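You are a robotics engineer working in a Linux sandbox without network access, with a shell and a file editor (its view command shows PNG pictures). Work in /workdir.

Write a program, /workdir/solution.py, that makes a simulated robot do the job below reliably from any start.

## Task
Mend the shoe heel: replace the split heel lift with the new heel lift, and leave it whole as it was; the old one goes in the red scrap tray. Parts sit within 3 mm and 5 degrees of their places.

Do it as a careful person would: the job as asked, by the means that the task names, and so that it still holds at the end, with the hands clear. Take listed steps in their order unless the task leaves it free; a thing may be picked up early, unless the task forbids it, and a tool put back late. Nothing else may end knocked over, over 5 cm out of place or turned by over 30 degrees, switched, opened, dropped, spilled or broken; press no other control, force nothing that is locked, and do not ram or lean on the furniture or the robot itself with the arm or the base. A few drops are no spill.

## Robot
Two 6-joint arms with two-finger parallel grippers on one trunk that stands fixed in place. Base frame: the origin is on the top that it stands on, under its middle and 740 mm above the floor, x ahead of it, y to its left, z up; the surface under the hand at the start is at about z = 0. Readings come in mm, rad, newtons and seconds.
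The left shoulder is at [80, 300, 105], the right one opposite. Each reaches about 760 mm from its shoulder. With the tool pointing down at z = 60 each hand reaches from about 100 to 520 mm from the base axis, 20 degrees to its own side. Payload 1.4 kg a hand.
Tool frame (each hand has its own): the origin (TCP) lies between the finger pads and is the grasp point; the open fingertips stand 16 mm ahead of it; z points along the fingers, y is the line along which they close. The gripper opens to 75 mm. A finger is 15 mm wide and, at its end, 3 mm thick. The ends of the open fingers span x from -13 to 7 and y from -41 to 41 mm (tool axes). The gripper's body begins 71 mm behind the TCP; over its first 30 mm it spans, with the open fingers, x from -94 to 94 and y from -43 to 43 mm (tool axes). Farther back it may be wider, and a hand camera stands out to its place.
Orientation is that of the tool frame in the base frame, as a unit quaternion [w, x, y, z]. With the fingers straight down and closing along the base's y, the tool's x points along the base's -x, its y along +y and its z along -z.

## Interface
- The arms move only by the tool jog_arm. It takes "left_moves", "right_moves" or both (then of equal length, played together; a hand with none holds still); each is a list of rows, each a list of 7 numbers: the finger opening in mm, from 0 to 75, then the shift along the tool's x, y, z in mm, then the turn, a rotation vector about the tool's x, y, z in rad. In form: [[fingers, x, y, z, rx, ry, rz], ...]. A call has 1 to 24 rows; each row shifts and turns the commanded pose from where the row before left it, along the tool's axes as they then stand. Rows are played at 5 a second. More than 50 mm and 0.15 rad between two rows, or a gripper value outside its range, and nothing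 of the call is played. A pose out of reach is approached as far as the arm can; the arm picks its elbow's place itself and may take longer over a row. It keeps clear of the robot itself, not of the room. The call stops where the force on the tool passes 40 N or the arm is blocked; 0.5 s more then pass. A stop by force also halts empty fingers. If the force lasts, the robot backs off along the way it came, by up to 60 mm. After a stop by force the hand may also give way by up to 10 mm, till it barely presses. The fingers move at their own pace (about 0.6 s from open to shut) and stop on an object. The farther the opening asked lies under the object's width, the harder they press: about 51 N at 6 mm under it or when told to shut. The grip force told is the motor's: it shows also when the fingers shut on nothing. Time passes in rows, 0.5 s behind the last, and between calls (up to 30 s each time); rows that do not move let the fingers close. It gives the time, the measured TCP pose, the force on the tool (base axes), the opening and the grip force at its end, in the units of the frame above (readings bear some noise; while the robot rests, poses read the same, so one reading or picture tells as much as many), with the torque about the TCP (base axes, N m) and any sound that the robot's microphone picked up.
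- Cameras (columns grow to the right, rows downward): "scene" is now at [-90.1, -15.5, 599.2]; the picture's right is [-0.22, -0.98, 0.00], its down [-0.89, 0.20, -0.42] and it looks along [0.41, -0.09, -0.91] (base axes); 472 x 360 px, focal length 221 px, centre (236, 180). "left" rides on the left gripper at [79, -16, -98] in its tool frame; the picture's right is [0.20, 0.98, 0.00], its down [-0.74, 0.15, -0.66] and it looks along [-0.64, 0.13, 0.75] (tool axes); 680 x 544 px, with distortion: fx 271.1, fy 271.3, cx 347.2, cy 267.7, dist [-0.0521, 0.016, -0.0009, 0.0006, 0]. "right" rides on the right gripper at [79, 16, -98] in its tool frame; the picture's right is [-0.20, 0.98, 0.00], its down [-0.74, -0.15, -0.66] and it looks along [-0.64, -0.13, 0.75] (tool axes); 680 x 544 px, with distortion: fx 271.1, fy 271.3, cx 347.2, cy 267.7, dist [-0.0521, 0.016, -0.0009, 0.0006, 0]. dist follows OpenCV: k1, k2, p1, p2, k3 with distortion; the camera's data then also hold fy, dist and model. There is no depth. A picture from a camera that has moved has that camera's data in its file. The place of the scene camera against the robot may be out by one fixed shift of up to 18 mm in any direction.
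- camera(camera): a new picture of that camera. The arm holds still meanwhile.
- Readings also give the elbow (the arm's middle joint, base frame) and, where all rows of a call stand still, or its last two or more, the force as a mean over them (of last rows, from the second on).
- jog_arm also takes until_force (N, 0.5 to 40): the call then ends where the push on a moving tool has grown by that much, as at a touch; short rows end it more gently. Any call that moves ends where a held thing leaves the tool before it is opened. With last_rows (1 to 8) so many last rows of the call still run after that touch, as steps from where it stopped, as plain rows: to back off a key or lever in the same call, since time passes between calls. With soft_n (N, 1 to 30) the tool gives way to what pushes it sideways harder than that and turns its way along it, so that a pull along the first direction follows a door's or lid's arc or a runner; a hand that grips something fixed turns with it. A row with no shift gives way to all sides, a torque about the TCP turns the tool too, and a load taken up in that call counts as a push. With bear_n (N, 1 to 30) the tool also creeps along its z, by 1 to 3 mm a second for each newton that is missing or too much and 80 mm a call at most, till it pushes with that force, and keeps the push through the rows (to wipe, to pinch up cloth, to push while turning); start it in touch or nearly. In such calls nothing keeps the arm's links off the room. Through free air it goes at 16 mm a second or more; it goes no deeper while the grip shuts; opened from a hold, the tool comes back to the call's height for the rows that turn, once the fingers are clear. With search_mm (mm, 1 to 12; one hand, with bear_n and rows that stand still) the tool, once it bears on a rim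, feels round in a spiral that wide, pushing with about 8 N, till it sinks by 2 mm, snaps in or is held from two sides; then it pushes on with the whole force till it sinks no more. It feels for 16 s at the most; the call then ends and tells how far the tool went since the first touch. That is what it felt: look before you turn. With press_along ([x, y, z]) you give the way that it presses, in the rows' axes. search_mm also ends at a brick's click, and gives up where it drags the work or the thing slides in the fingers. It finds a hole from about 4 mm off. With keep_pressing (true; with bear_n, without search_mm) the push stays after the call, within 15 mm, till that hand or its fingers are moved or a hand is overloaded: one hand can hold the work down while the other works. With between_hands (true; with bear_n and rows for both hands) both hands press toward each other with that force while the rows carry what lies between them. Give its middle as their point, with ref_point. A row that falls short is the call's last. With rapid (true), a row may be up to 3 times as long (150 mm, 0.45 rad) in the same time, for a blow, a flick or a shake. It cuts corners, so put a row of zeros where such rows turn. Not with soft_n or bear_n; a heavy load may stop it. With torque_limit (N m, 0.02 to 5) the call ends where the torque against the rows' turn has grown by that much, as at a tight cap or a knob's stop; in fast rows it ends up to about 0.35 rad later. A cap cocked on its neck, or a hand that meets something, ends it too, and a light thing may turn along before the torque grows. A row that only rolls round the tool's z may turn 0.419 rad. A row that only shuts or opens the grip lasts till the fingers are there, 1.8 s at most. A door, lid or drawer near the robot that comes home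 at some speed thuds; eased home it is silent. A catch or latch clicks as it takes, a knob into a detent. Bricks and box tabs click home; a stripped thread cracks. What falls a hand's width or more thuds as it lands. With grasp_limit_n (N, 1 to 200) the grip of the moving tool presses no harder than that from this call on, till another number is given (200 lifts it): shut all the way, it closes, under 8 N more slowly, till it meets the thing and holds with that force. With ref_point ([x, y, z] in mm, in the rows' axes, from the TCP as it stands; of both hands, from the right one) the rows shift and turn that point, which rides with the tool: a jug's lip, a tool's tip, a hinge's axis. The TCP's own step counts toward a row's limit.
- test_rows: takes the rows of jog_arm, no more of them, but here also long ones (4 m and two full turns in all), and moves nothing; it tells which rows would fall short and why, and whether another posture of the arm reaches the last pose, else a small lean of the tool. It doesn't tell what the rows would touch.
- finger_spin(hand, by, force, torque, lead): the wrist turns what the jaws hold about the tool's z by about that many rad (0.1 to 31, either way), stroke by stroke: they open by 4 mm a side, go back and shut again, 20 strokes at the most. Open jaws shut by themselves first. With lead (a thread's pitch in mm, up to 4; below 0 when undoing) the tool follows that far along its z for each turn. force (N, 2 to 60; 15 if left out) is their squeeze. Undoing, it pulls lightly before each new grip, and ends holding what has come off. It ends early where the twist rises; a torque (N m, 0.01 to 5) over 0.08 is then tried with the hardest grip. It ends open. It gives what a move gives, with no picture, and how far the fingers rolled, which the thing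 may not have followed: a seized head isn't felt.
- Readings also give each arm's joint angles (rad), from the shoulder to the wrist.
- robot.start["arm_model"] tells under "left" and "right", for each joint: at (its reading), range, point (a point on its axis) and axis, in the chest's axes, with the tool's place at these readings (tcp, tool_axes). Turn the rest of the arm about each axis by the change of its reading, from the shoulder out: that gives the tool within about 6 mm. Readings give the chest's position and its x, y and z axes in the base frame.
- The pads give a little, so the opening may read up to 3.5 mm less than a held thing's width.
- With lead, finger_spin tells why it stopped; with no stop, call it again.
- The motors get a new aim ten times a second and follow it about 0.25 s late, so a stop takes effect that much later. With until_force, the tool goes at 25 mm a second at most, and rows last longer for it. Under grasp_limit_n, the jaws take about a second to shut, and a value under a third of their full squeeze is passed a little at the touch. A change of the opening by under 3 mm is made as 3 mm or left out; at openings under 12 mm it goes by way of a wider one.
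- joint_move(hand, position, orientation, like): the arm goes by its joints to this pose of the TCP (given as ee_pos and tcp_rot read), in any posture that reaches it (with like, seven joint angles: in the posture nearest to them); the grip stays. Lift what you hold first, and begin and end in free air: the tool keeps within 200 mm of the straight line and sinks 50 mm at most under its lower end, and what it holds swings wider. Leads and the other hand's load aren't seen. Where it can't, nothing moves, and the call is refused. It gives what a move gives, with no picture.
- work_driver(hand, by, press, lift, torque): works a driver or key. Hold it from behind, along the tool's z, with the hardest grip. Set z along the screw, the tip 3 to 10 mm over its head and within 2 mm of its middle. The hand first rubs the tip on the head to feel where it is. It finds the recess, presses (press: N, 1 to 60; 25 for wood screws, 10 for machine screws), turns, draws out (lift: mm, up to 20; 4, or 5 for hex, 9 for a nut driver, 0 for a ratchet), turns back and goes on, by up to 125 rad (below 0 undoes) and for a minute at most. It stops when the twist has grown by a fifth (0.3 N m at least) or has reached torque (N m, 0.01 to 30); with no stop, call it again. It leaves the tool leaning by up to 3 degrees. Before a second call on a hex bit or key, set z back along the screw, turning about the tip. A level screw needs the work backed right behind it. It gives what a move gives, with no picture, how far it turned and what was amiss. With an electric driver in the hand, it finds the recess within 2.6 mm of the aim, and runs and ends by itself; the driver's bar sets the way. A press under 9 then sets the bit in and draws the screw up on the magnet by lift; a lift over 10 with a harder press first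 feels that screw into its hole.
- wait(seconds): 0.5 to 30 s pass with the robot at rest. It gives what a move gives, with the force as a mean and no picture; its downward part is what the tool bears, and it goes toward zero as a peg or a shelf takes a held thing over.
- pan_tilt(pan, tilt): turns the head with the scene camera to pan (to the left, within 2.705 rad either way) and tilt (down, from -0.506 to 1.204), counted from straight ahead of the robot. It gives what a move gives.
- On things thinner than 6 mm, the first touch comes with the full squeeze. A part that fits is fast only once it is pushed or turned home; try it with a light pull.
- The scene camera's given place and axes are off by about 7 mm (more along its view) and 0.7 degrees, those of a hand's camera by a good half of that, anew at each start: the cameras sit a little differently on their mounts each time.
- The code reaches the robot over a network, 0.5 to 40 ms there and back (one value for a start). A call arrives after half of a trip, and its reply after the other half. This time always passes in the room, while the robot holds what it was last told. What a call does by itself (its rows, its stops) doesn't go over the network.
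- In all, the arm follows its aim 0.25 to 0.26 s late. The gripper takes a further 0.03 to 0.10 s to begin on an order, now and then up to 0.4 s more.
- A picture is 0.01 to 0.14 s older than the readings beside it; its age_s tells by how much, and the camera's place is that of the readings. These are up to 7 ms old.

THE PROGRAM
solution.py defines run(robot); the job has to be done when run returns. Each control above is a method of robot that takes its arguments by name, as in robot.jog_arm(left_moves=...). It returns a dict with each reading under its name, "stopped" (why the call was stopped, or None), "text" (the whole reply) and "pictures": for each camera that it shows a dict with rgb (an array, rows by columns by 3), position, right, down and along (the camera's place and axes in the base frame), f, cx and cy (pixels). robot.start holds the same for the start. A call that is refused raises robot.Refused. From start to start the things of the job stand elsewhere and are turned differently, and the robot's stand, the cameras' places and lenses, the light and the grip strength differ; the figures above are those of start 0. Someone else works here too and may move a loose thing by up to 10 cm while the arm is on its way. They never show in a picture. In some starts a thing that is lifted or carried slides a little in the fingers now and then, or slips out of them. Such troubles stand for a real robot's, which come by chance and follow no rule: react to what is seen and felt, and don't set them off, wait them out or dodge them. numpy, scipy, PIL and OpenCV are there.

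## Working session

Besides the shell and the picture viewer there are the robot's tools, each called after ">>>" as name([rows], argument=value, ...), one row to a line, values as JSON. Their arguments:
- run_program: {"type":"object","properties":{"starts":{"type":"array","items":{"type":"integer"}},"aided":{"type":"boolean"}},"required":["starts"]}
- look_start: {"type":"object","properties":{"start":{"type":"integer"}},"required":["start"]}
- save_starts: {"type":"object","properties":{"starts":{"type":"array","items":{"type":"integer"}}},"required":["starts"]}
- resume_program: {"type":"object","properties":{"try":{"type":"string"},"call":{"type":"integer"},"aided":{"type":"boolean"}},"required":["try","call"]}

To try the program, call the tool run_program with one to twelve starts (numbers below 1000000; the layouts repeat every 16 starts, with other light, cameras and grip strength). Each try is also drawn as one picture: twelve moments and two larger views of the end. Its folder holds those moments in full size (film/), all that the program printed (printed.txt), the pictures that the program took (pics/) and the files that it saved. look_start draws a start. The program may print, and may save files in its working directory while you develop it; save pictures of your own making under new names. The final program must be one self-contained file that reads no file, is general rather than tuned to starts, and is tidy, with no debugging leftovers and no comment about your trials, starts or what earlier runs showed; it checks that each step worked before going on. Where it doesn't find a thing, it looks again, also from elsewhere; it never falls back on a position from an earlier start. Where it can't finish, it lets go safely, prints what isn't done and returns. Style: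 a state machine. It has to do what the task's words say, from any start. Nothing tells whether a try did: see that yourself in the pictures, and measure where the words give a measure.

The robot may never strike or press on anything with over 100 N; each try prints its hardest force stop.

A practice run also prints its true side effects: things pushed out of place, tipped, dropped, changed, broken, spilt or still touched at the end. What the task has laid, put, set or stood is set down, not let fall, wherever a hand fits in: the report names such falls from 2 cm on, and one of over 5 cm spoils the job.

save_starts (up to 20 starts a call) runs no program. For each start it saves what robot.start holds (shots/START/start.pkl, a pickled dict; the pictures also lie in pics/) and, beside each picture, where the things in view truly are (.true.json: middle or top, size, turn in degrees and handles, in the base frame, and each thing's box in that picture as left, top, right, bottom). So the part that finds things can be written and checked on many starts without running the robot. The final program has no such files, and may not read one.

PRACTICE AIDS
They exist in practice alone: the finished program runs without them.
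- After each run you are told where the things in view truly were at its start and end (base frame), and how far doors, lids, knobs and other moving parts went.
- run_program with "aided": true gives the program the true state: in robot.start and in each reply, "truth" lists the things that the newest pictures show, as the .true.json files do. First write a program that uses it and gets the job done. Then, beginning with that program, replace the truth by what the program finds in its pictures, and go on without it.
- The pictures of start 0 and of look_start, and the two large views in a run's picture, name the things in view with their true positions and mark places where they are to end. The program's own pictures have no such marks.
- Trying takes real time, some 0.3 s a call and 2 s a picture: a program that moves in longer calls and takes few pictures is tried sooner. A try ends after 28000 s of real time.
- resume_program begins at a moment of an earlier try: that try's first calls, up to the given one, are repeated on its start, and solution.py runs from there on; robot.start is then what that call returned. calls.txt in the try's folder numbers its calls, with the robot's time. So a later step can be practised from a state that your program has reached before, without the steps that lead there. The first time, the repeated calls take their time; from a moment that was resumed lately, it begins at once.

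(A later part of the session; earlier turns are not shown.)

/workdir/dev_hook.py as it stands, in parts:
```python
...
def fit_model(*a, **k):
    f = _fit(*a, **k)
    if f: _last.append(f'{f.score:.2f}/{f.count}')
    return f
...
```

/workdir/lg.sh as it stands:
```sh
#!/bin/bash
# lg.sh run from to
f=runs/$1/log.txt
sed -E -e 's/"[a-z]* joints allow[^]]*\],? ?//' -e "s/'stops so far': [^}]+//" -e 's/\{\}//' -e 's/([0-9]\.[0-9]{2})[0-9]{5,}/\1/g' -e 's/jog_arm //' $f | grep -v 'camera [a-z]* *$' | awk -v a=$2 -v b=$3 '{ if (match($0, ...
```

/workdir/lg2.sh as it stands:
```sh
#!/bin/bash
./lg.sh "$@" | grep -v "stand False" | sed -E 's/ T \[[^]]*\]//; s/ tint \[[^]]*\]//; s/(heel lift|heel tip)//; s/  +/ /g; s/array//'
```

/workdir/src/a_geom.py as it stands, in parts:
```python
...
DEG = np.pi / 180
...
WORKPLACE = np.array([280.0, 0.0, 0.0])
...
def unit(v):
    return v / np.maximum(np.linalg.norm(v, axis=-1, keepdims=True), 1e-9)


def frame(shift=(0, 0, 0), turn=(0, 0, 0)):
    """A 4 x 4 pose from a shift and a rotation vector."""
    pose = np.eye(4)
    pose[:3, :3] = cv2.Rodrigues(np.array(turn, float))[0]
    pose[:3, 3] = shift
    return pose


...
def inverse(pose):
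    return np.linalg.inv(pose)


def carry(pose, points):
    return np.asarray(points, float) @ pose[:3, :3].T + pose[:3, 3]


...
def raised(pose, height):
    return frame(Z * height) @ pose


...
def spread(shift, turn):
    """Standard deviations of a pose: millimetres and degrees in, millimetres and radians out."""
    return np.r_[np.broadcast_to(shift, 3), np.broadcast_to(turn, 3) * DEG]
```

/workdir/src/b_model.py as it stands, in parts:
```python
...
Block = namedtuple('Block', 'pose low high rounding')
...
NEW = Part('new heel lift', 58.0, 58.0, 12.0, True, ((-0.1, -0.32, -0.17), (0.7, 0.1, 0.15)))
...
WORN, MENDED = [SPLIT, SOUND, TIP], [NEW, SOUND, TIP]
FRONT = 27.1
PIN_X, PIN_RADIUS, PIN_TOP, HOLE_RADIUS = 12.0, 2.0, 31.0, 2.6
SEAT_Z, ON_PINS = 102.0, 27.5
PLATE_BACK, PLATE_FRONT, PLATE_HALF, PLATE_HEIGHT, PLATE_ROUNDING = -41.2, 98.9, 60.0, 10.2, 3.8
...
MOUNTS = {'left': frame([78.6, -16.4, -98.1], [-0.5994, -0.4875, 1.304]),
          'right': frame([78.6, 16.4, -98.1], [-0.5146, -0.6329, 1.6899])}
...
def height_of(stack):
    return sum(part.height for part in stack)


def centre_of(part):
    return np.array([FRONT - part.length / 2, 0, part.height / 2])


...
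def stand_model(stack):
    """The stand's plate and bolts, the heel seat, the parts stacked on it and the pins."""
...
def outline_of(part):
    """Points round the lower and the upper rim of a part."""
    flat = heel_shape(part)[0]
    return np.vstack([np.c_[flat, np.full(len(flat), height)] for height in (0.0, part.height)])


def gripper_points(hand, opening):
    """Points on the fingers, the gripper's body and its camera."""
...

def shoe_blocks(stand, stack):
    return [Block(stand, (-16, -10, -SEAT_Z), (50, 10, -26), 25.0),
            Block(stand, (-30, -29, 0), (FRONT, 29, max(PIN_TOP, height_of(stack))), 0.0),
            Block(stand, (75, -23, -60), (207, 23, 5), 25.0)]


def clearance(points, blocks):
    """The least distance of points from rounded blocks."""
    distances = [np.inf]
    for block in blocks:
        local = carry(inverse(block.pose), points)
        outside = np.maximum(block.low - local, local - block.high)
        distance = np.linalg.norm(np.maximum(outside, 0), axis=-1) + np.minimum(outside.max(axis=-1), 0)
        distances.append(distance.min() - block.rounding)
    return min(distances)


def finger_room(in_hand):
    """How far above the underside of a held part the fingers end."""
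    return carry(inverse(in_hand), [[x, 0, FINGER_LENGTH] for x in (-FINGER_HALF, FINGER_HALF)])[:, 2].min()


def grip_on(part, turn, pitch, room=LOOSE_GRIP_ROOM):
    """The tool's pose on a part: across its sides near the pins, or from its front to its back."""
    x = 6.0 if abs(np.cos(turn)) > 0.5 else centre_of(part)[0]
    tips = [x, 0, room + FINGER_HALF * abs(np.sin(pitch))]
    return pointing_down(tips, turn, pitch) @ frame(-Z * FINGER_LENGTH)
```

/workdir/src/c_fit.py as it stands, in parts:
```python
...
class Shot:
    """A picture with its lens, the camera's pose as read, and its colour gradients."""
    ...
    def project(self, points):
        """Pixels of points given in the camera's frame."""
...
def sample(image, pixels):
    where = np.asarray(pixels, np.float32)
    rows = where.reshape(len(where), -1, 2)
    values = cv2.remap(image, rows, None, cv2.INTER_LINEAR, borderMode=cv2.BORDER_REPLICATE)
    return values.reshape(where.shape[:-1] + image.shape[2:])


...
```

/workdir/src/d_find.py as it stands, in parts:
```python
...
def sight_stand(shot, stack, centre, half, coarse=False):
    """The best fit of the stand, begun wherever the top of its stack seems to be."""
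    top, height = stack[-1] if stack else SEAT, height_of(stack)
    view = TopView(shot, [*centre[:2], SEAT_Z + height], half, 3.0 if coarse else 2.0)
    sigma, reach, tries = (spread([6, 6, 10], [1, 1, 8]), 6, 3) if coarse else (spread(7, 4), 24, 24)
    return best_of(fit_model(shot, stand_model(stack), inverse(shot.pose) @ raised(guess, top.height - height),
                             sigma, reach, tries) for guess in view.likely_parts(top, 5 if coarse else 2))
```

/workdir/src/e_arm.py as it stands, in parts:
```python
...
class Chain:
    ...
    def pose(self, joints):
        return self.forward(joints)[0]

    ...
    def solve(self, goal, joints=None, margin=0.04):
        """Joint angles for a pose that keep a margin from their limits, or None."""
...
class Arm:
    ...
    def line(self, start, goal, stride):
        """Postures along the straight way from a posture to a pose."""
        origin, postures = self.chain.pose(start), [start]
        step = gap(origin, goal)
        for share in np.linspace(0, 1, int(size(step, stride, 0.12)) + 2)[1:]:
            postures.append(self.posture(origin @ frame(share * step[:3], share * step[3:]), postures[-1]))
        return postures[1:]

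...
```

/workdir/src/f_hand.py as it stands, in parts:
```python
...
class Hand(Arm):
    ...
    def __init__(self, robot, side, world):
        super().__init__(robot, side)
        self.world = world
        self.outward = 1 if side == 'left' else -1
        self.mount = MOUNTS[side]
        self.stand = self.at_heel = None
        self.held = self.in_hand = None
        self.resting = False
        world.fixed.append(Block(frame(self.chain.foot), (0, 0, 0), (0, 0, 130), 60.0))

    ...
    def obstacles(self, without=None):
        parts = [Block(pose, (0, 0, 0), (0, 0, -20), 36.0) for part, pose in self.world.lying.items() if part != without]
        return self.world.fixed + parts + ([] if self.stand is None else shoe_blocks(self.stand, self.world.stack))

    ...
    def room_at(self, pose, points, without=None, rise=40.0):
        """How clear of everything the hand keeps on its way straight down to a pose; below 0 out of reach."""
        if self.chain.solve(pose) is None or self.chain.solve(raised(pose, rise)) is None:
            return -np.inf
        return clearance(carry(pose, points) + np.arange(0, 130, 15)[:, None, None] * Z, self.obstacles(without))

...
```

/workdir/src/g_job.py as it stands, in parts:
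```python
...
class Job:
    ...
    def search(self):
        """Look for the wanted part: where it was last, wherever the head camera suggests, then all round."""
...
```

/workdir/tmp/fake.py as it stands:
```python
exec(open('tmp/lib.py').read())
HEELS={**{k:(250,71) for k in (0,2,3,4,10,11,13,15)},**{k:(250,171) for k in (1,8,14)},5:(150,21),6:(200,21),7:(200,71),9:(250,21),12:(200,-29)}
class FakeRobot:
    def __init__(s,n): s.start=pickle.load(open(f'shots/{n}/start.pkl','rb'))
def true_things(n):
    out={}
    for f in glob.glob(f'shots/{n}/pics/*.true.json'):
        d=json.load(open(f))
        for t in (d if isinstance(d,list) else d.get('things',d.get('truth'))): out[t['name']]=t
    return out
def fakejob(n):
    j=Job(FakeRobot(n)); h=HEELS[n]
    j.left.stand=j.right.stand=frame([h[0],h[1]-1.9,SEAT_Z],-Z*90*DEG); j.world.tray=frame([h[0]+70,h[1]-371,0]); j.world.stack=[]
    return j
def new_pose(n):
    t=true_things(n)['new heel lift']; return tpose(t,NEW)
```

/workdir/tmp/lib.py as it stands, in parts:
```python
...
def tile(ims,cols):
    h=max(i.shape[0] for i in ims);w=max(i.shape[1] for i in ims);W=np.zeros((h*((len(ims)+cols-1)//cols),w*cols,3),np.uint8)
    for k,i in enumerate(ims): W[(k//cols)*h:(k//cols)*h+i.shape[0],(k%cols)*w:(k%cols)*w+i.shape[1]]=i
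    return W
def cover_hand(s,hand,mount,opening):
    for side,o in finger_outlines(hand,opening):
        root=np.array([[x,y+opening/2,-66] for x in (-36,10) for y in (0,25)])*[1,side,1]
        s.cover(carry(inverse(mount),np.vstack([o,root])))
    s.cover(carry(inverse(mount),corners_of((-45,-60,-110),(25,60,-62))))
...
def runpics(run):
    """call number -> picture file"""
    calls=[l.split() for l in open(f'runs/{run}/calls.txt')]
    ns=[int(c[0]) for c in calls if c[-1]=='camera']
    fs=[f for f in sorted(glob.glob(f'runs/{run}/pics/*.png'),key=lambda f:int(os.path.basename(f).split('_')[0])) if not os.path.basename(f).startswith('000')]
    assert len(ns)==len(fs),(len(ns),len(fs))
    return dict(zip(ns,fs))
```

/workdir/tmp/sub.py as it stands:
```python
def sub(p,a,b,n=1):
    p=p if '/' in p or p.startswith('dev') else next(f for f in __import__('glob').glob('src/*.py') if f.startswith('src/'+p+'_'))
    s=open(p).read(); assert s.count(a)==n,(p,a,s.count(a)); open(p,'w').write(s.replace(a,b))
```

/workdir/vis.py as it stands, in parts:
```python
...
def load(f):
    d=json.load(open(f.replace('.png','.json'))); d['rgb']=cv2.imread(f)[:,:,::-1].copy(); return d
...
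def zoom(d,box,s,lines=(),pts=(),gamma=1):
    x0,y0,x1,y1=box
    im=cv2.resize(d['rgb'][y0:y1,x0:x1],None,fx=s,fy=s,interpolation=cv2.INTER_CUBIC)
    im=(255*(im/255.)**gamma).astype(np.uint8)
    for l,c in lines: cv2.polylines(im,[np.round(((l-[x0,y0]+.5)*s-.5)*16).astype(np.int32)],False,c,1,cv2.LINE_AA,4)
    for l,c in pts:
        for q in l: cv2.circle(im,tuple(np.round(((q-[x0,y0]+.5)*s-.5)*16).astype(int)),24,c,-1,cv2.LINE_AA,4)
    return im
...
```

```bash
cd /workdir && cat > tmp/t.py <<'E'
exec(open('tmp/lib.py').read())
v=pickle.load(open('runs/023_start13/views.pkl','rb'))
def grid(im,a0,b0,c,flipb=True):
    im=(255*(im.clip(0,255)/255)**.65).astype(np.uint8).copy()
    for x in range(-200,300,20):
        u=int((x-a0)/c); cv2.line(im,(u,0),(u,im.shape[0]),(0,160,0) if x else (255,0,0),1); cv2.putText(im,str(x),(u+2,12),0,.4,(255,255,0))
        u=int((b0-x)/c); cv2.line(im,(0,u),(im.shape[1],u),(0,160,0) if x else (255,0,0),1); cv2.putText(im,str(x),(2,u-2),0,.4,(255,255,0))
    return im[...,::-1]
ims=[]
for k in (2,1):
    side,cam,stand,p=v[k]; s=Shot(p,cam); cover_hand(s,side,MOUNTS[side],75)
    f=fit_model(s,stand_model(WORN),inverse(cam)@stand,spread(8,3),30,20); print(f.score,f.count)
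    xs=np.arange(-80,260,.35); zs=np.arange(70,-110,-.35)
    P=np.stack(np.meshgrid(xs,[0],zs,indexing='ij'),-1)[:,0].transpose(1,0,2)
    ims.append(grid(sample(np.float32(p['rgb']),s.project(carry(f.pose,P))),-80,70,.35))
# plan views from the head camera
for f0,z in (('shots/8/pics/000_scene.png',-8),('shots/8/pics/000_scene.png',15)):
    p=vis.load(f0); s=Shot(p); f=sight_stand(s,WORN,WORKPLACE,400,True); print(f.score, (s.pose@f.pose)[:3,3], inverse(f.pose)[:3,3])
    xs=np.arange(-80,260,.35); ys=np.arange(80,-80,-.35)
    P=np.stack(np.meshgrid(xs,ys,[z],indexing='ij'),-1)[:,:,0].transpose(1,0,2)
    ims.append(grid(sample(np.float32(p['rgb']),s.project(carry(f.pose,P))),-80,80,.35))
cv2.imwrite('tmp/o.png',tile(ims,2))
E
python3 - < tmp/t.py
```

```text
0.8890655842576172 61
0.8995790723286047 66
0.9420158560772693 [245.61 157.32 102.72] [ 161.05 -329.39  498.46]
0.9420158560772693 [245.61 157.32 102.72] [ 161.05 -329.39  498.46]
```

View /workdir/tmp/o.png

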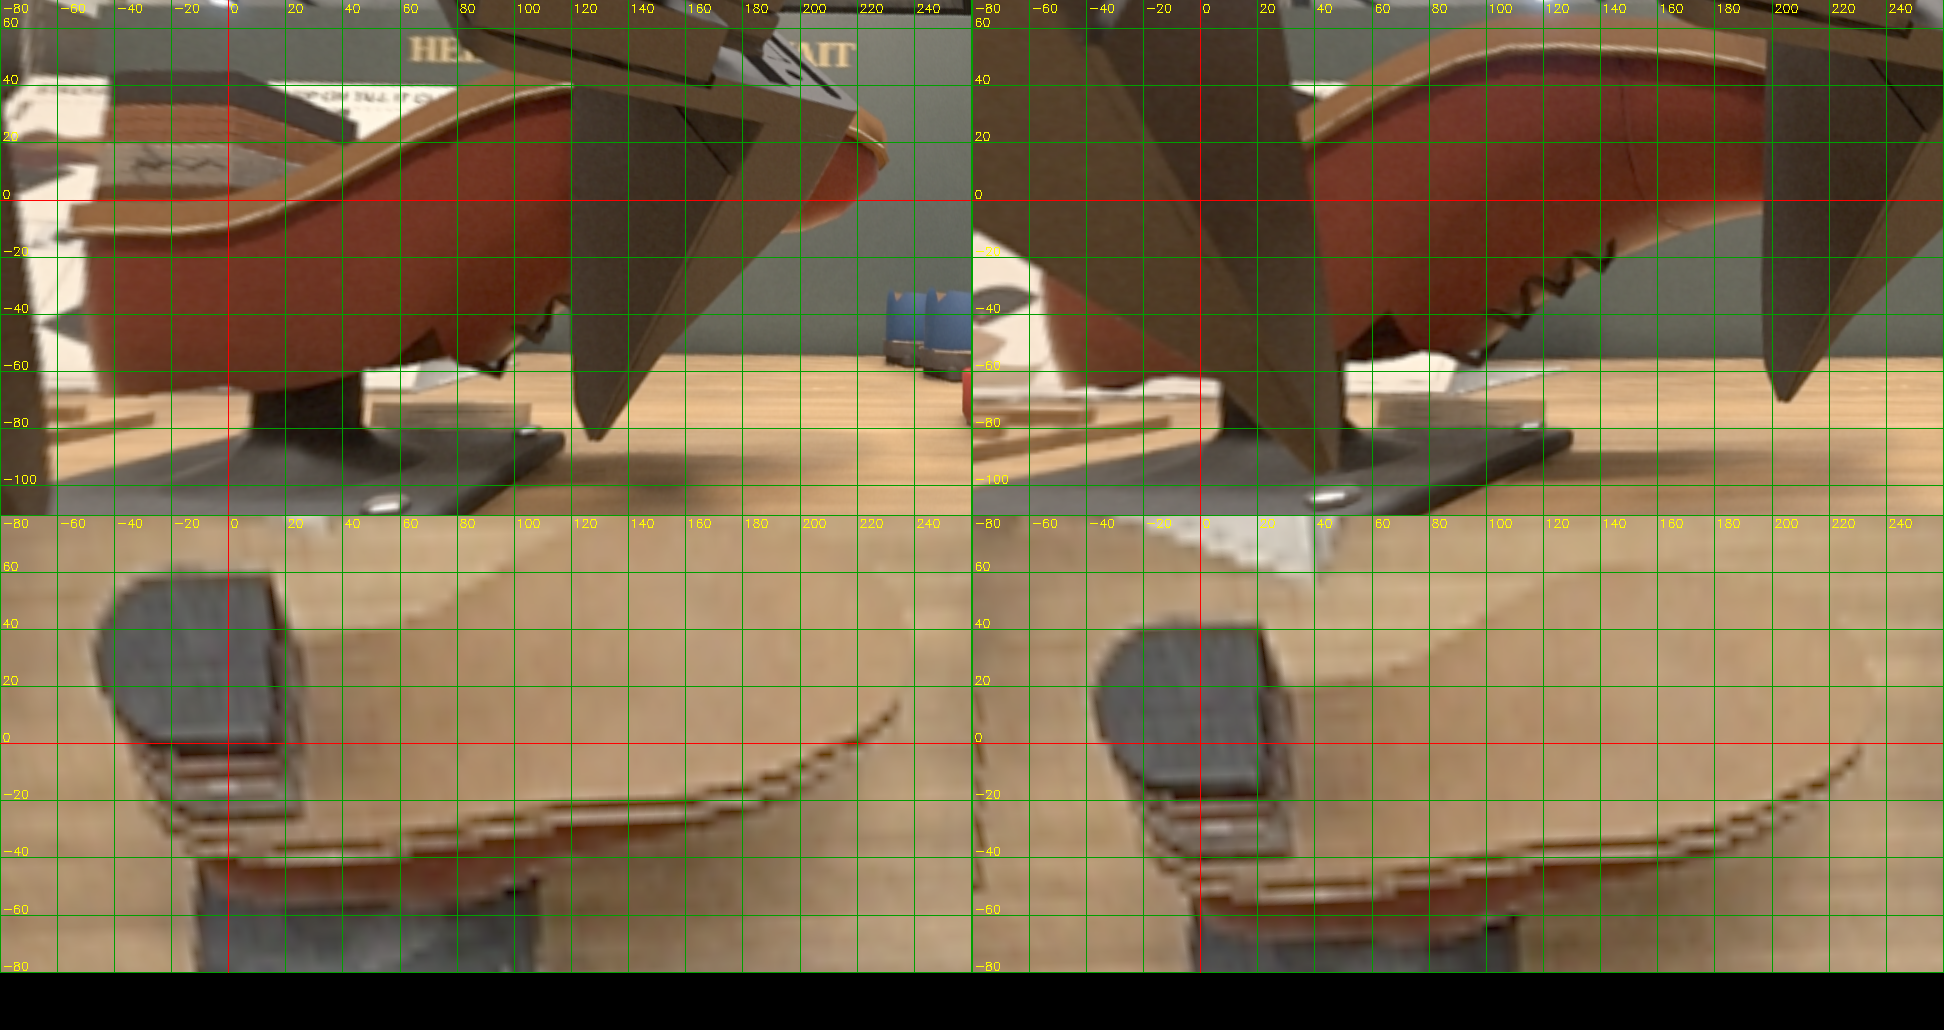

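```bash
cd /workdir && cat > tmp/t.py <<'E'
exec(open('tmp/sub.py').read())
s=open('src/b_model.py').read()
a=s.index('def shoe_blocks'); b=s.index('def finger_room')
s=s[:a]+'''def shoe_blocks(stand, stack):
    """The plate, less the room that fingertips can do without, the shoe from heel to toe, the pins and the stack."""
    return [Block(stand, (PLATE_BACK + 5, 5 - PLATE_HALF, -SEAT_Z), (PLATE_FRONT - 5, PLATE_HALF - 5, 5 - SEAT_Z), 0.0),
            Block(stand, (-2, 0, 15 - SEAT_Z), (45, 0, 0), 36.0),
            Block(stand, (45, -32, -62), (85, 32, 15), 6.0),
            Block(stand, (125, 0, -45), (180, 0, 36), 50.0),
            Block(stand, (-PIN_X, 0, 0), (PIN_X, 0, PIN_TOP), 4.0),
            Block(stand, (-20, -19, 0), (FRONT - 8, 19, height_of(stack)), 10.0)]


def clearance(points, blocks):
    """The least distance of points from blocks that are rounded in plan."""
    distances = [np.inf]
    for block in blocks:
        local = carry(inverse(block.pose), points).reshape(-1, 3)
        x, y, z = np.maximum(block.low - local, local - block.high).T
        distances.append(corner_distance(corner_distance(x, y) - block.rounding, z).min())
    return min(distances)


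def corner_distance(a, b):
    return np.hypot(np.maximum(a, 0), np.maximum(b, 0)) + np.minimum(np.maximum(a, b), 0)


'''+s[b:]
open('src/b_model.py','w').write(s)
sub('f',"Block(pose, (0, 0, 0), (0, 0, -20), 36.0)","Block(pose, (0, 0, 0), (0, 0, part.height), 36.0)")
sub('f',"Block(frame(self.chain.foot), (0, 0, 0), (0, 0, 130), 60.0)","Block(frame(self.chain.foot), (0, 0, 0), (0, 0, 160), 55.0)")
E
python3 - < tmp/t.py; cat > tmp/t2.py <<'E'
exec(open('tmp/fake.py').read())
for n in (1,2,3,4,8,12,13,14,15):
    j=fakejob(n); t=true_things(n)['new heel lift']; pose=new_pose(n)
    print(n,t['centre'],t['yaw'],t['tilt'],'rel',carry(inverse(j.left.stand),t['centre'])[:2])
    for h in j.hands:
        pts=gripper_points(h.side,70); out=[]
        for turn in (0,180,90,-90):
          for d in (0,-15,15):
            r=[(round(h.room_at(pose@grip_on(NEW,(turn+d)*DEG,p*DEG),pts,NEW),0),p) for p in (-30,-20,-10,0,10,15,20,30,35)]
            r=[x for x in r if x[0]>3]
            if r: out.append(f'{turn+d}: '+' '.join(f'{p}:{a:.0f}' for a,p in r))
        print('    ',h.side,'\n           '.join(out))
E
python3 - < tmp/t2.py
```

```text
1 [216.0, 308.0, 6.0] 168.0 0 rel [-138.9  -34. ]
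     left 180: -30:28 -20:31 -10:14
           165: -30:9 -20:9 -10:8
           195: -30:45 -20:42 -10:19
           90: 10:16 15:24 20:32
           105: 0:10 10:26 15:36 20:41 30:41
           -90: -30:57 -20:50 -10:34 0:11
           -105: -30:66 -20:58 -10:40 0:26 10:24 15:25 20:25 30:24 35:21
           -75: -30:44 -20:42 -10:37 0:11
     right 
2 [195.0, 198.0, 6.0] 155.0 0 rel [-128.9  -55. ]
     left 165: 0:5
           195: -30:22 -20:21 -10:22 0:22 10:22 15:22 20:21 30:11
           90: -30:8 -20:8 -10:8 0:8 10:11 15:14 20:19 30:32 35:40
           75: -30:22 -20:28 -10:28 0:28 10:28 15:28 20:28 30:32
           105: 10:8 15:15 20:23 30:39 35:37
           -90: -30:50 -20:50 -10:44 0:36 10:36 15:35 20:31
           -105: -30:59 -20:56 -10:53 0:45 10:37 15:33 20:31 30:28 35:28
           -75: -30:36 -20:36 -10:34 0:15 10:8
     right -90: 15:36 20:31 30:22 35:18
           -105: 15:33 20:31 30:28 35:28
           -75: 15:36 20:37 30:24 35:17
3 [187.0, 155.0, 6.0] -6.0 0 rel [-85.9 -63. ]
     left 0: 35:8
           -15: 30:9 35:15
           180: -30:11 -20:11
           195: -30:11 -20:11 -10:11 0:7
           90: -30:27 -20:29 -10:24
           75: -30:31 -20:30 -10:27 0:16 10:5
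           105: -30:5
           -90: 30:8 35:15
           -105: 35:8
           -75: 30:16 35:16
     right 0: 35:8
           180: -30:11 -20:11 -10:11 0:11 10:4
           165: 0:8
           195: -30:11 -20:11 -10:11 0:7
           90: 10:15 15:8
           75: 10:5
           105: 10:10 15:6 20:4
4 [184.0, 164.0, 6.0] -144.0 0 rel [-94.9 -66. ]
     left 0: -30:15 -20:15 -10:16 0:17 10:18 15:18 20:18 30:18
           -15: -30:19 -20:19 -10:19 0:18 10:13 15:12
           15: -30:13 -20:15 -10:16 0:17 10:16 15:16 20:17 30:16 35:17
           180: -30:20 -20:18 -10:18 0:18 10:18 15:18 20:18 30:16 35:16
           165: -30:12 -20:12 -10:13 0:12 10:14 15:13 20:12 30:14 35:15
           195: -30:26 -20:25 -10:21 0:17 10:16 15:16 20:16
           90: 10:4
           105: 15:6
     right -15: -30:19 -20:19
           180: 10:18 15:18 20:18 30:16 35:16
           165: 10:14 15:13 20:12 30:14 35:15
           195: 10:16 15:16 20:16 30:16 35:16
8 [171.0, 220.0, 12.0] 117.0 11 rel [-50.9 -79. ]
     left 90: -30:7 -20:7 -10:5
           105: -30:4 -20:4
     right 
12 [248.0, 52.0, 6.0] 112.0 0 rel [-82.9  48. ]
     left 180: 35:8
           165: 30:9 35:18
           105: 30:12 35:18
           -90: -30:10 -20:10 -10:9 0:8
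           -105: -30:9 -20:9 -10:9 0:9
           -75: -30:17 -20:16 -10:4 0:4
     right 0: -10:22 0:10 10:5
           -15: 0:8
           15: -10:16 0:7
           -90: 0:9 10:9 15:5
           -105: -10:9 0:9
           -75: 0:8
13 [326.0, 24.0, 12.0] 56.0 9 rel [45.1 76. ]
     left -15: -30:5 -20:5
     right -90: -30:5 -20:5
           -75: -10:6
14 [339.0, 242.0, 6.0] 54.0 0 rel [-72.9  89. ]
     left 0: -30:59 -20:51 -10:29 0:8
           -15: -30:57 -20:49 -10:26 0:8
           15: -30:50 -20:50 -10:40 0:25 10:18 15:11 20:7
           180: 10:7
           195: 20:11 30:30
           -90: -20:12 -10:12 0:12 10:12 15:12 20:12 30:12 35:12
           -105: -20:12 -10:12 0:12 10:12 15:12 20:12 30:13 35:13
           -75: -20:15 -10:15 0:15 10:13 15:9 20:6
     right 
15 [286.0, 200.0, 6.0] -168.0 0 rel [-130.9   36. ]
     left 15: -30:5 -20:5 -10:5
           180: -30:55 -20:53 -10:44 0:36 10:29 15:26 20:24 30:23 35:23
           165: -20:41 -10:36 0:33 10:33 15:33 20:33 30:33 35:33
           195: -30:57 -20:53 -10:40 0:34 10:32 15:27 20:22 30:14 35:11
           90: 10:8 15:16 20:24 30:42 35:52
           75: 10:19 15:28 20:36 30:54 35:64
           105: 15:8 20:14 30:30 35:39
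           -90: -30:79 -20:66 -10:47
           -105: -30:83 -20:60 -10:36 0:13
           -75: -30:63
     right -15: -30:25
           180: 30:23 35:23
           195: 30:14 35:11
           -75: 30:18 35:13
```

```bash
cd /workdir && cat > tmp/t2.py <<'E'
exec(open('tmp/fake.py').read())
for n in (8,13):
    j=fakejob(n); t=true_things(n)['new heel lift']; pose=new_pose(n)
    # add the tilt: the edge toward the plate is up
    c=carry(inverse(j.left.stand),t['centre']); near=np.clip(c[:2],(PLATE_BACK,-60),(PLATE_FRONT,60)); d=j.left.stand[:3,:3]@np.r_[unit(near-c[:2]),0]
    pose=frame(t['centre'],np.cross(d,Z)*t['tilt']*DEG)@frame(turn=Z*t['yaw']*DEG)@frame(-centre_of(NEW))
    print(n,t['centre'],t['yaw'],t['tilt'],'rel',c, carry(pose,outline_of(NEW))[:,2].min())
    for h in j.hands:
        pts=gripper_points(h.side,70); out=[]
        for turn in range(0,360,15):
            for p in (-30,-20,-10,0,10,20,30,35):
                T=pose@grip_on(NEW,turn*DEG,p*DEG)
                if h.chain.solve(T) is None or h.chain.solve(raised(T,40)) is None: continue
                P=carry(T,pts)+np.arange(0,130,15)[:,None,None]*Z
                r=np.array([clearance(P,[b]) for b in h.obstacles()])
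                if r.min()>2: print('  ',h.side,turn,p,'foot',r[1:3].min().round(),'plate',r[3].round(),'shoe',r[4:].round(), 'low',carry(T,pts[pts[:,2]<-20])[:,2].min().round())
E
python3 - < tmp/t2.py
```

```text
8 [171.0, 220.0, 12.0] 117.0 11 rel [-50.9 -79.  -90. ] -1.3580245159573003
   left 105 -30 foot 6.0 plate 9.0 shoe [21. 49. 82. 49. 23.] low 9.0
   left 105 -20 foot 5.0 plate 10.0 shoe [20. 49. 83. 48. 23.] low 22.0
   left 105 -10 foot 6.0 plate 10.0 shoe [17. 49. 85. 48. 22.] low 28.0
   left 105 0 foot 6.0 plate 9.0 shoe [10. 50. 86. 39. 13.] low 34.0
   left 105 10 foot 4.0 plate 9.0 shoe [ 6. 50. 88. 33.  6.] low 36.0
   left 105 20 foot 2.0 plate 9.0 shoe [ 5. 53. 91. 30.  7.] low 35.0
   left 120 -30 foot 18.0 plate 9.0 shoe [18. 36. 56. 47. 21.] low 14.0
   left 120 -20 foot 12.0 plate 9.0 shoe [14. 37. 59. 44. 19.] low 23.0
   left 120 -10 foot 8.0 plate 9.0 shoe [11. 38. 63. 39. 13.] low 30.0
   left 120 0 foot 7.0 plate 9.0 shoe [11. 40. 66. 37. 11.] low 35.0
   left 120 10 foot 7.0 plate 10.0 shoe [11. 41. 72. 38. 13.] low 35.0
   left 120 20 foot 7.0 plate 10.0 shoe [12. 45. 79. 38. 12.] low 33.0
   left 135 -30 foot 12.0 plate 10.0 shoe [14. 21. 37. 42. 16.] low 18.0
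   left 135 -20 foot 8.0 plate 9.0 shoe [13. 23. 43. 43. 17.] low 24.0
   left 135 -10 foot 7.0 plate 9.0 shoe [13. 26. 50. 42. 16.] low 31.0
   left 285 -30 foot 25.0 plate 9.0 shoe [  6.  64. 106.  30.   7.] low 21.0
   left 285 -20 foot 18.0 plate 9.0 shoe [  5.  61. 102.  30.   8.] low 28.0
   left 285 -10 foot 10.0 plate 9.0 shoe [ 6. 55. 97. 31.  6.] low 34.0
   left 285 0 foot 6.0 plate 9.0 shoe [ 7. 51. 93. 31.  7.] low 36.0
   left 285 10 foot 5.0 plate 10.0 shoe [ 8. 49. 89. 33.  9.] low 34.0
   left 285 20 foot 5.0 plate 10.0 shoe [10. 49. 86. 34. 10.] low 32.0
   left 285 30 foot 4.0 plate 9.0 shoe [13. 49. 84. 37. 13.] low 28.0
   left 300 -30 foot 7.0 plate 11.0 shoe [ 23.  75. 117.  47.  24.] low 17.0
   right 285 30 foot 4.0 plate 9.0 shoe [13. 49. 84. 37. 13.] low 28.0
   right 285 35 foot 3.0 plate 9.0 shoe [16. 49. 83. 39. 17.] low 26.0
13 [326.0, 24.0, 12.0] 56.0 9 rel [ 45.1  76.  -90. ] -0.04902162237288721
   left 0 -30 foot 264.0 plate 6.0 shoe [11. 21. 59. 44. 19.] low 9.0
   left 0 -20 foot 266.0 plate 6.0 shoe [10. 20. 35. 43. 18.] low 23.0
   left 0 -10 foot 267.0 plate 6.0 shoe [ 6. 20. 13. 38. 13.] low 29.0
   left 15 -30 foot 236.0 plate 7.0 shoe [ 7. 11. 53. 39. 14.] low 12.0
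   left 15 -20 foot 239.0 plate 7.0 shoe [ 3. 11. 43. 35. 10.] low 23.0
   left 180 35 foot 267.0 plate 6.0 shoe [ 3. 13. 44. 32. 10.] low 27.0
   left 270 0 foot 248.0 plate 6.0 shoe [20.  6.  7.  4. 24.] low 36.0
   left 300 0 foot 272.0 plate 16.0 shoe [22.  7. 11. 17. 25.] low 38.0
   left 330 -10 foot 279.0 plate 8.0 shoe [22. 23.  3. 54. 29.] low 30.0
   left 345 -20 foot 276.0 plate 7.0 shoe [15. 29. 33. 47. 23.] low 23.0
   left 345 -10 foot 275.0 plate 7.0 shoe [15. 22.  8. 47. 22.] low 29.0
   right 240 -30 foot 282.0 plate 6.0 shoe [ 9.  7.  8. 54. 31.] low 11.0
   right 240 -20 foot 285.0 plate 6.0 shoe [ 8.  5.  9. 54. 30.] low 23.0
   right 255 -30 foot 302.0 plate 6.0 shoe [13.  7. 12. 65. 43.] low 9.0
   right 255 -20 foot 292.0 plate 6.0 shoe [12.  6.  9. 61. 42.] low 23.0
   right 255 -10 foot 268.0 plate 6.0 shoe [11.  4.  8. 43. 40.] low 30.0
   right 270 0 foot 242.0 plate 6.0 shoe [20.  6.  7. 11. 24.] low 36.0
   right 285 10 foot 223.0 plate 6.0 shoe [11.  9.  4.  7. 11.] low 44.0
   right 300 10 foot 233.0 plate 16.0 shoe [12.  6. 18. 10. 12.] low 45.0
```

```bash
cd /workdir && grep -h "held rubber" runs/020_start[246]/log.txt | cut -c1-130 | head -40; ./lg2.sh 020_start4 225 300 | tail -45
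```

```text
      held rubber heel tip 0.87/68 tips [ 5.2 -0.5  4.2] rot [  0.1 -15.6   0.3] tint [-1.81, -0.12, -0.22]
      held rubber heel tip 0.87/68 tips [ 4.2 -0.7  5.3] rot [ -0.3 -13.8  -0.1] tint [-1.01, -0.2, -0.3]
      held rubber heel tip 0.90/68 tips [ 4.5 -0.6  5. ] rot [ -0.4 -13.9  -0.3] tint [-1.07, -0.19, -0.29]
      held rubber heel tip 0.91/67 tips [-0.2 -1.1  8.2] rot [  1.1 -12.4   1.4] tint [-1.11, -0.19, -0.29]
      held rubber heel tip 0.93/67 tips [-1.1 -1.3  9.3] rot [  1.  -11.7   1.3] tint [-1.88, -0.13, -0.23]
      held rubber heel tip 0.91/67 tips [-1.  -1.3  9.1] rot [  0.9 -12.    1.2] tint [-1.9, -0.14, -0.22]
      held rubber heel tip 0.90/68 tips [ 1.9 -0.5  6.5] rot [  0.2 -13.2   0.3] tint [-1.88, -0.13, -0.22]
      held rubber heel tip 0.88/67 tips [ 3.  -0.6  5.4] rot [  0.3 -14.2   0.5] tint [-1.84, -0.14, -0.22]
      held rubber heel tip 0.85/67 0.86/65 0.86/65 0.86/67 0.71/68 0.67/68 tips [ 5.1 -0.3 10. ] rot [0.9 4.8 0.9] tint [-1.86, -0
      held rubber heel tip 0.85/66 tips [ 5.3 -0.4  9.4] rot [1.3 3.7 1.3] tint [-1.83, -0.14, -0.21]
      held rubber heel tip 0.85/67 0.86/58 0.90/55 0.89/67 0.89/67 0.79/67 tips [10.1  0.3  6.4] rot [-0.2 19.6 -0.3] tint [-1.8, 
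      held rubber heel tip 0.87/67 tips [ 5.1 -0.5  3.9] rot [ -0.5 -15.4  -0.4] tint [-1.9, -0.15, -0.22]
      held rubber heel tip 0.92/67 tips [ 4.9 -0.7  4.5] rot [ -0.6 -14.1  -0.5] tint [-0.95, -0.2, -0.29]
      held rubber heel tip 0.92/67 tips [ 4.7 -0.7  4.6] rot [ -0.6 -13.9  -0.5] tint [-0.95, -0.19, -0.28]
      held rubber heel tip 0.93/67 tips [ 0.3 -1.   7.4] rot [  1.8 -12.7   1. ] tint [-0.99, -0.18, -0.26]
      held rubber heel tip 0.94/67 tips [-0.6 -1.4  8.5] rot [  1.5 -12.1   0.7] tint [-1.94, -0.14, -0.21]
      held rubber heel tip 0.95/67 tips [-0.7 -1.4  8.6] rot [  1.4 -12.1   0.6] tint [-1.93, -0.14, -0.21]
      held rubber heel tip 0.90/67 tips [ 2.4 -0.6  5.7] rot [  0.8 -13.7  -0. ] tint [-1.96, -0.15, -0.22]
      held rubber heel tip 0.89/67 tips [ 3.7 -0.5  4.3] rot [  0.8 -15.2  -0.1] tint [-1.92, -0.16, -0.22]
      held rubber heel tip 0.87/67 tips [ 3.9 -0.5  4. ] rot [  0.7 -15.7  -0.2] tint [-1.87, -0.16, -0.23]
      held rubber heel tip 0.86/67 tips [ 3.9 -0.5  4.1] rot [  0.7 -15.6  -0.2] tint [-1.84, -0.16, -0.23]
      held rubber heel tip 0.87/67 tips [ 3.9 -0.5  4.1] rot [  0.9 -15.5  -0. ] tint [-1.83, -0.16, -0.23]
      held rubber heel tip 0.88/67 tips [ 4.  -0.5  4.5] rot [  0.6 -14.2  -0.2] tint [-1.85, -0.16, -0.23]
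      held rubber heel tip 0.90/67 tips [ 3.6 -0.5  4.2] rot [  0.8 -18.4  -0.3] tint [-1.84, -0.19, -0.26]
      held rubber heel tip 0.83/66 0.64/63 0.90/66 0.83/66 0.72/67 0.56/68 tips [ 3.7 -0.5  5.4] rot [ -0.7 -12.8  -0.3] tint [-1.
      held rubber heel tip 0.91/66 tips [ 3.9 -0.6  5.3] rot [ -0.7 -12.7  -0.3] tint [-0.91, -0.19, -0.27]
      held rubber heel tip 0.93/66 tips [ 4.1 -0.5  5.2] rot [ -0.6 -12.8  -0.4] tint [-0.94, -0.17, -0.23]
      held rubber heel tip 0.90/67 tips [ 2.5 -1.3  6.9] rot [ -0.6 -13.1  -1.2] tint [-0.97, -0.17, -0.23]
      held rubber heel tip 0.89/66 tips [ 2.5 -1.2  9.7] rot [-0.8 -7.6 -1.1] tint [-1.8, -0.18, -0.27]
      held rubber heel tip 0.90/66 tips [ 2.3 -1.2  9.9] rot [-0.6 -7.3 -0.7] tint [-1.83, -0.18, -0.27]
      held rubber heel tip 0.92/66 tips [ 4.9 -0.5  6.9] rot [-0.2 -9.5 -0.2] tint [-1.83, -0.18, -0.25]
      held rubber heel tip 0.91/66 tips [ 5.1 -0.4  6.7] rot [-0.3 -9.6 -0.3] tint [-1.79, -0.17, -0.26]
      held rubber heel tip 0.92/66 tips [ 5.3 -0.4  6.4] rot [-0.4 -9.8 -0.3] tint [-1.8, -0.17, -0.26]
      held rubber heel tip 0.90/66 tips [ 5.3 -0.6  5.6] rot [-0.3 -8.8 -0.1] tint [-1.77, -0.18, -0.26]
      held rubber heel tip 0.91/66 tips [ 5.4 -0.5  5.5] rot [-0.2 -8.9 -0.1] tint [-1.76, -0.18, -0.26]
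      held rubber heel tip 0.88/67 tips [ 5.7 -0.5  5.2] rot [  0.5 -11.3  -0.1] tint [-1.75, -0.18, -0.26]
```

```bash
cd /workdir && grep -B1 "held rubber" runs/020_start4/log.txt | grep -o "#[0-9]* camera" | tr '\n' ' '; cat > tmp/t.py <<'E'
exec(open('tmp/lib.py').read())
import re
p=runpics('020_start4')
L=open('runs/020_start4/log.txt').read().split('\n')
ks=[int(re.search(r'#(\d+)',a)[1]) for a,b in zip(L,L[1:]) if 'held rubber' in b]
sel=[ks[i] for i in (0,1,3,4,6,8)]; print(sel)
ims=[vis.zoom(vis.load(p[k]),(240,130,460,330),3,gamma=.5) for k in sel]
cv2.imwrite('tmp/o.png',tile(ims,3)[...,::-1] if 0 else tile(ims,3))
E
python3 - < tmp/t.py; cat vis.py
```

```text
#22 camera #24 camera #26 camera #163 camera #166 camera #167 camera #169 camera #171 camera #173 camera #175 camera #177 camera #179 camera #187 camera [22, 24, 163, 166, 169, 173]
import numpy as np, cv2, json
from scipy.spatial.transform import Rotation as Rot
np.set_printoptions(precision=2, suppress=True, linewidth=160)
def load(f):
    d=json.load(open(f.replace('.png','.json'))); d['rgb']=cv2.imread(f)[:,:,::-1].copy(); return d
def KD(d): return np.array([[d['f'],0,d['cx']],[0,d.get('fy',d['f']),d['cy']],[0,0,1.]]),np.array(d.get('dist',[0,0,0,0,0.]),float)
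def pose(d): return np.array(d['position'],float),Rot.from_matrix(np.array([d['right'],d['down'],d['along']]).T).as_matrix()
def proj(d,P,pr=None):
    p,R=pose(d) if pr is None else pr; K,D=KD(d)
    return cv2.projectPoints(((np.asarray(P,float)-p)@R).reshape(-1,1,3),np.zeros(3),np.zeros(3),K,D)[0].reshape(-1,2)
def dshape(L,W,n=24):
    a=np.linspace(np.pi/2,3*np.pi/2,n); r=W/2
    return np.vstack([[L/2,r],np.c_[-L/2+r+r*np.cos(a),r*np.sin(a)],[L/2,-r],[L/2,r]])
def place(xy,c,yaw,z):
    a=np.radians(yaw); Q=np.array([[np.cos(a),-np.sin(a)],[np.sin(a),np.cos(a)]])
    return np.c_[xy@Q.T+np.array(c[:2]),np.full(len(xy),z)]
def zoom(d,box,s,lines=(),pts=(),gamma=1):
    x0,y0,x1,y1=box
    im=cv2.resize(d['rgb'][y0:y1,x0:x1],None,fx=s,fy=s,interpolation=cv2.INTER_CUBIC)
    im=(255*(im/255.)**gamma).astype(np.uint8)
    for l,c in lines: cv2.polylines(im,[np.round(((l-[x0,y0]+.5)*s-.5)*16).astype(np.int32)],False,c,1,cv2.LINE_AA,4)
    for l,c in pts:
        for q in l: cv2.circle(im,tuple(np.round(((q-[x0,y0]+.5)*s-.5)*16).astype(int)),24,c,-1,cv2.LINE_AA,4)
    return im
def save(im,f='tmp/m.png'): cv2.imwrite(f,im[:,:,::-1])
def ray(d,uv,pr=None):
    p,R=pose(d) if pr is None else pr; K,D=KD(d)
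    n=cv2.undistortPoints(np.array(uv,float).reshape(-1,1,2),K,D).reshape(-1,2)
    return p,np.c_[n,np.ones(len(n))]@R.T
def onz(d,uv,z,pr=None):
    p,v=ray(d,uv,pr); return p+v*((z-p[2])/v[:,2])[:,None]
```

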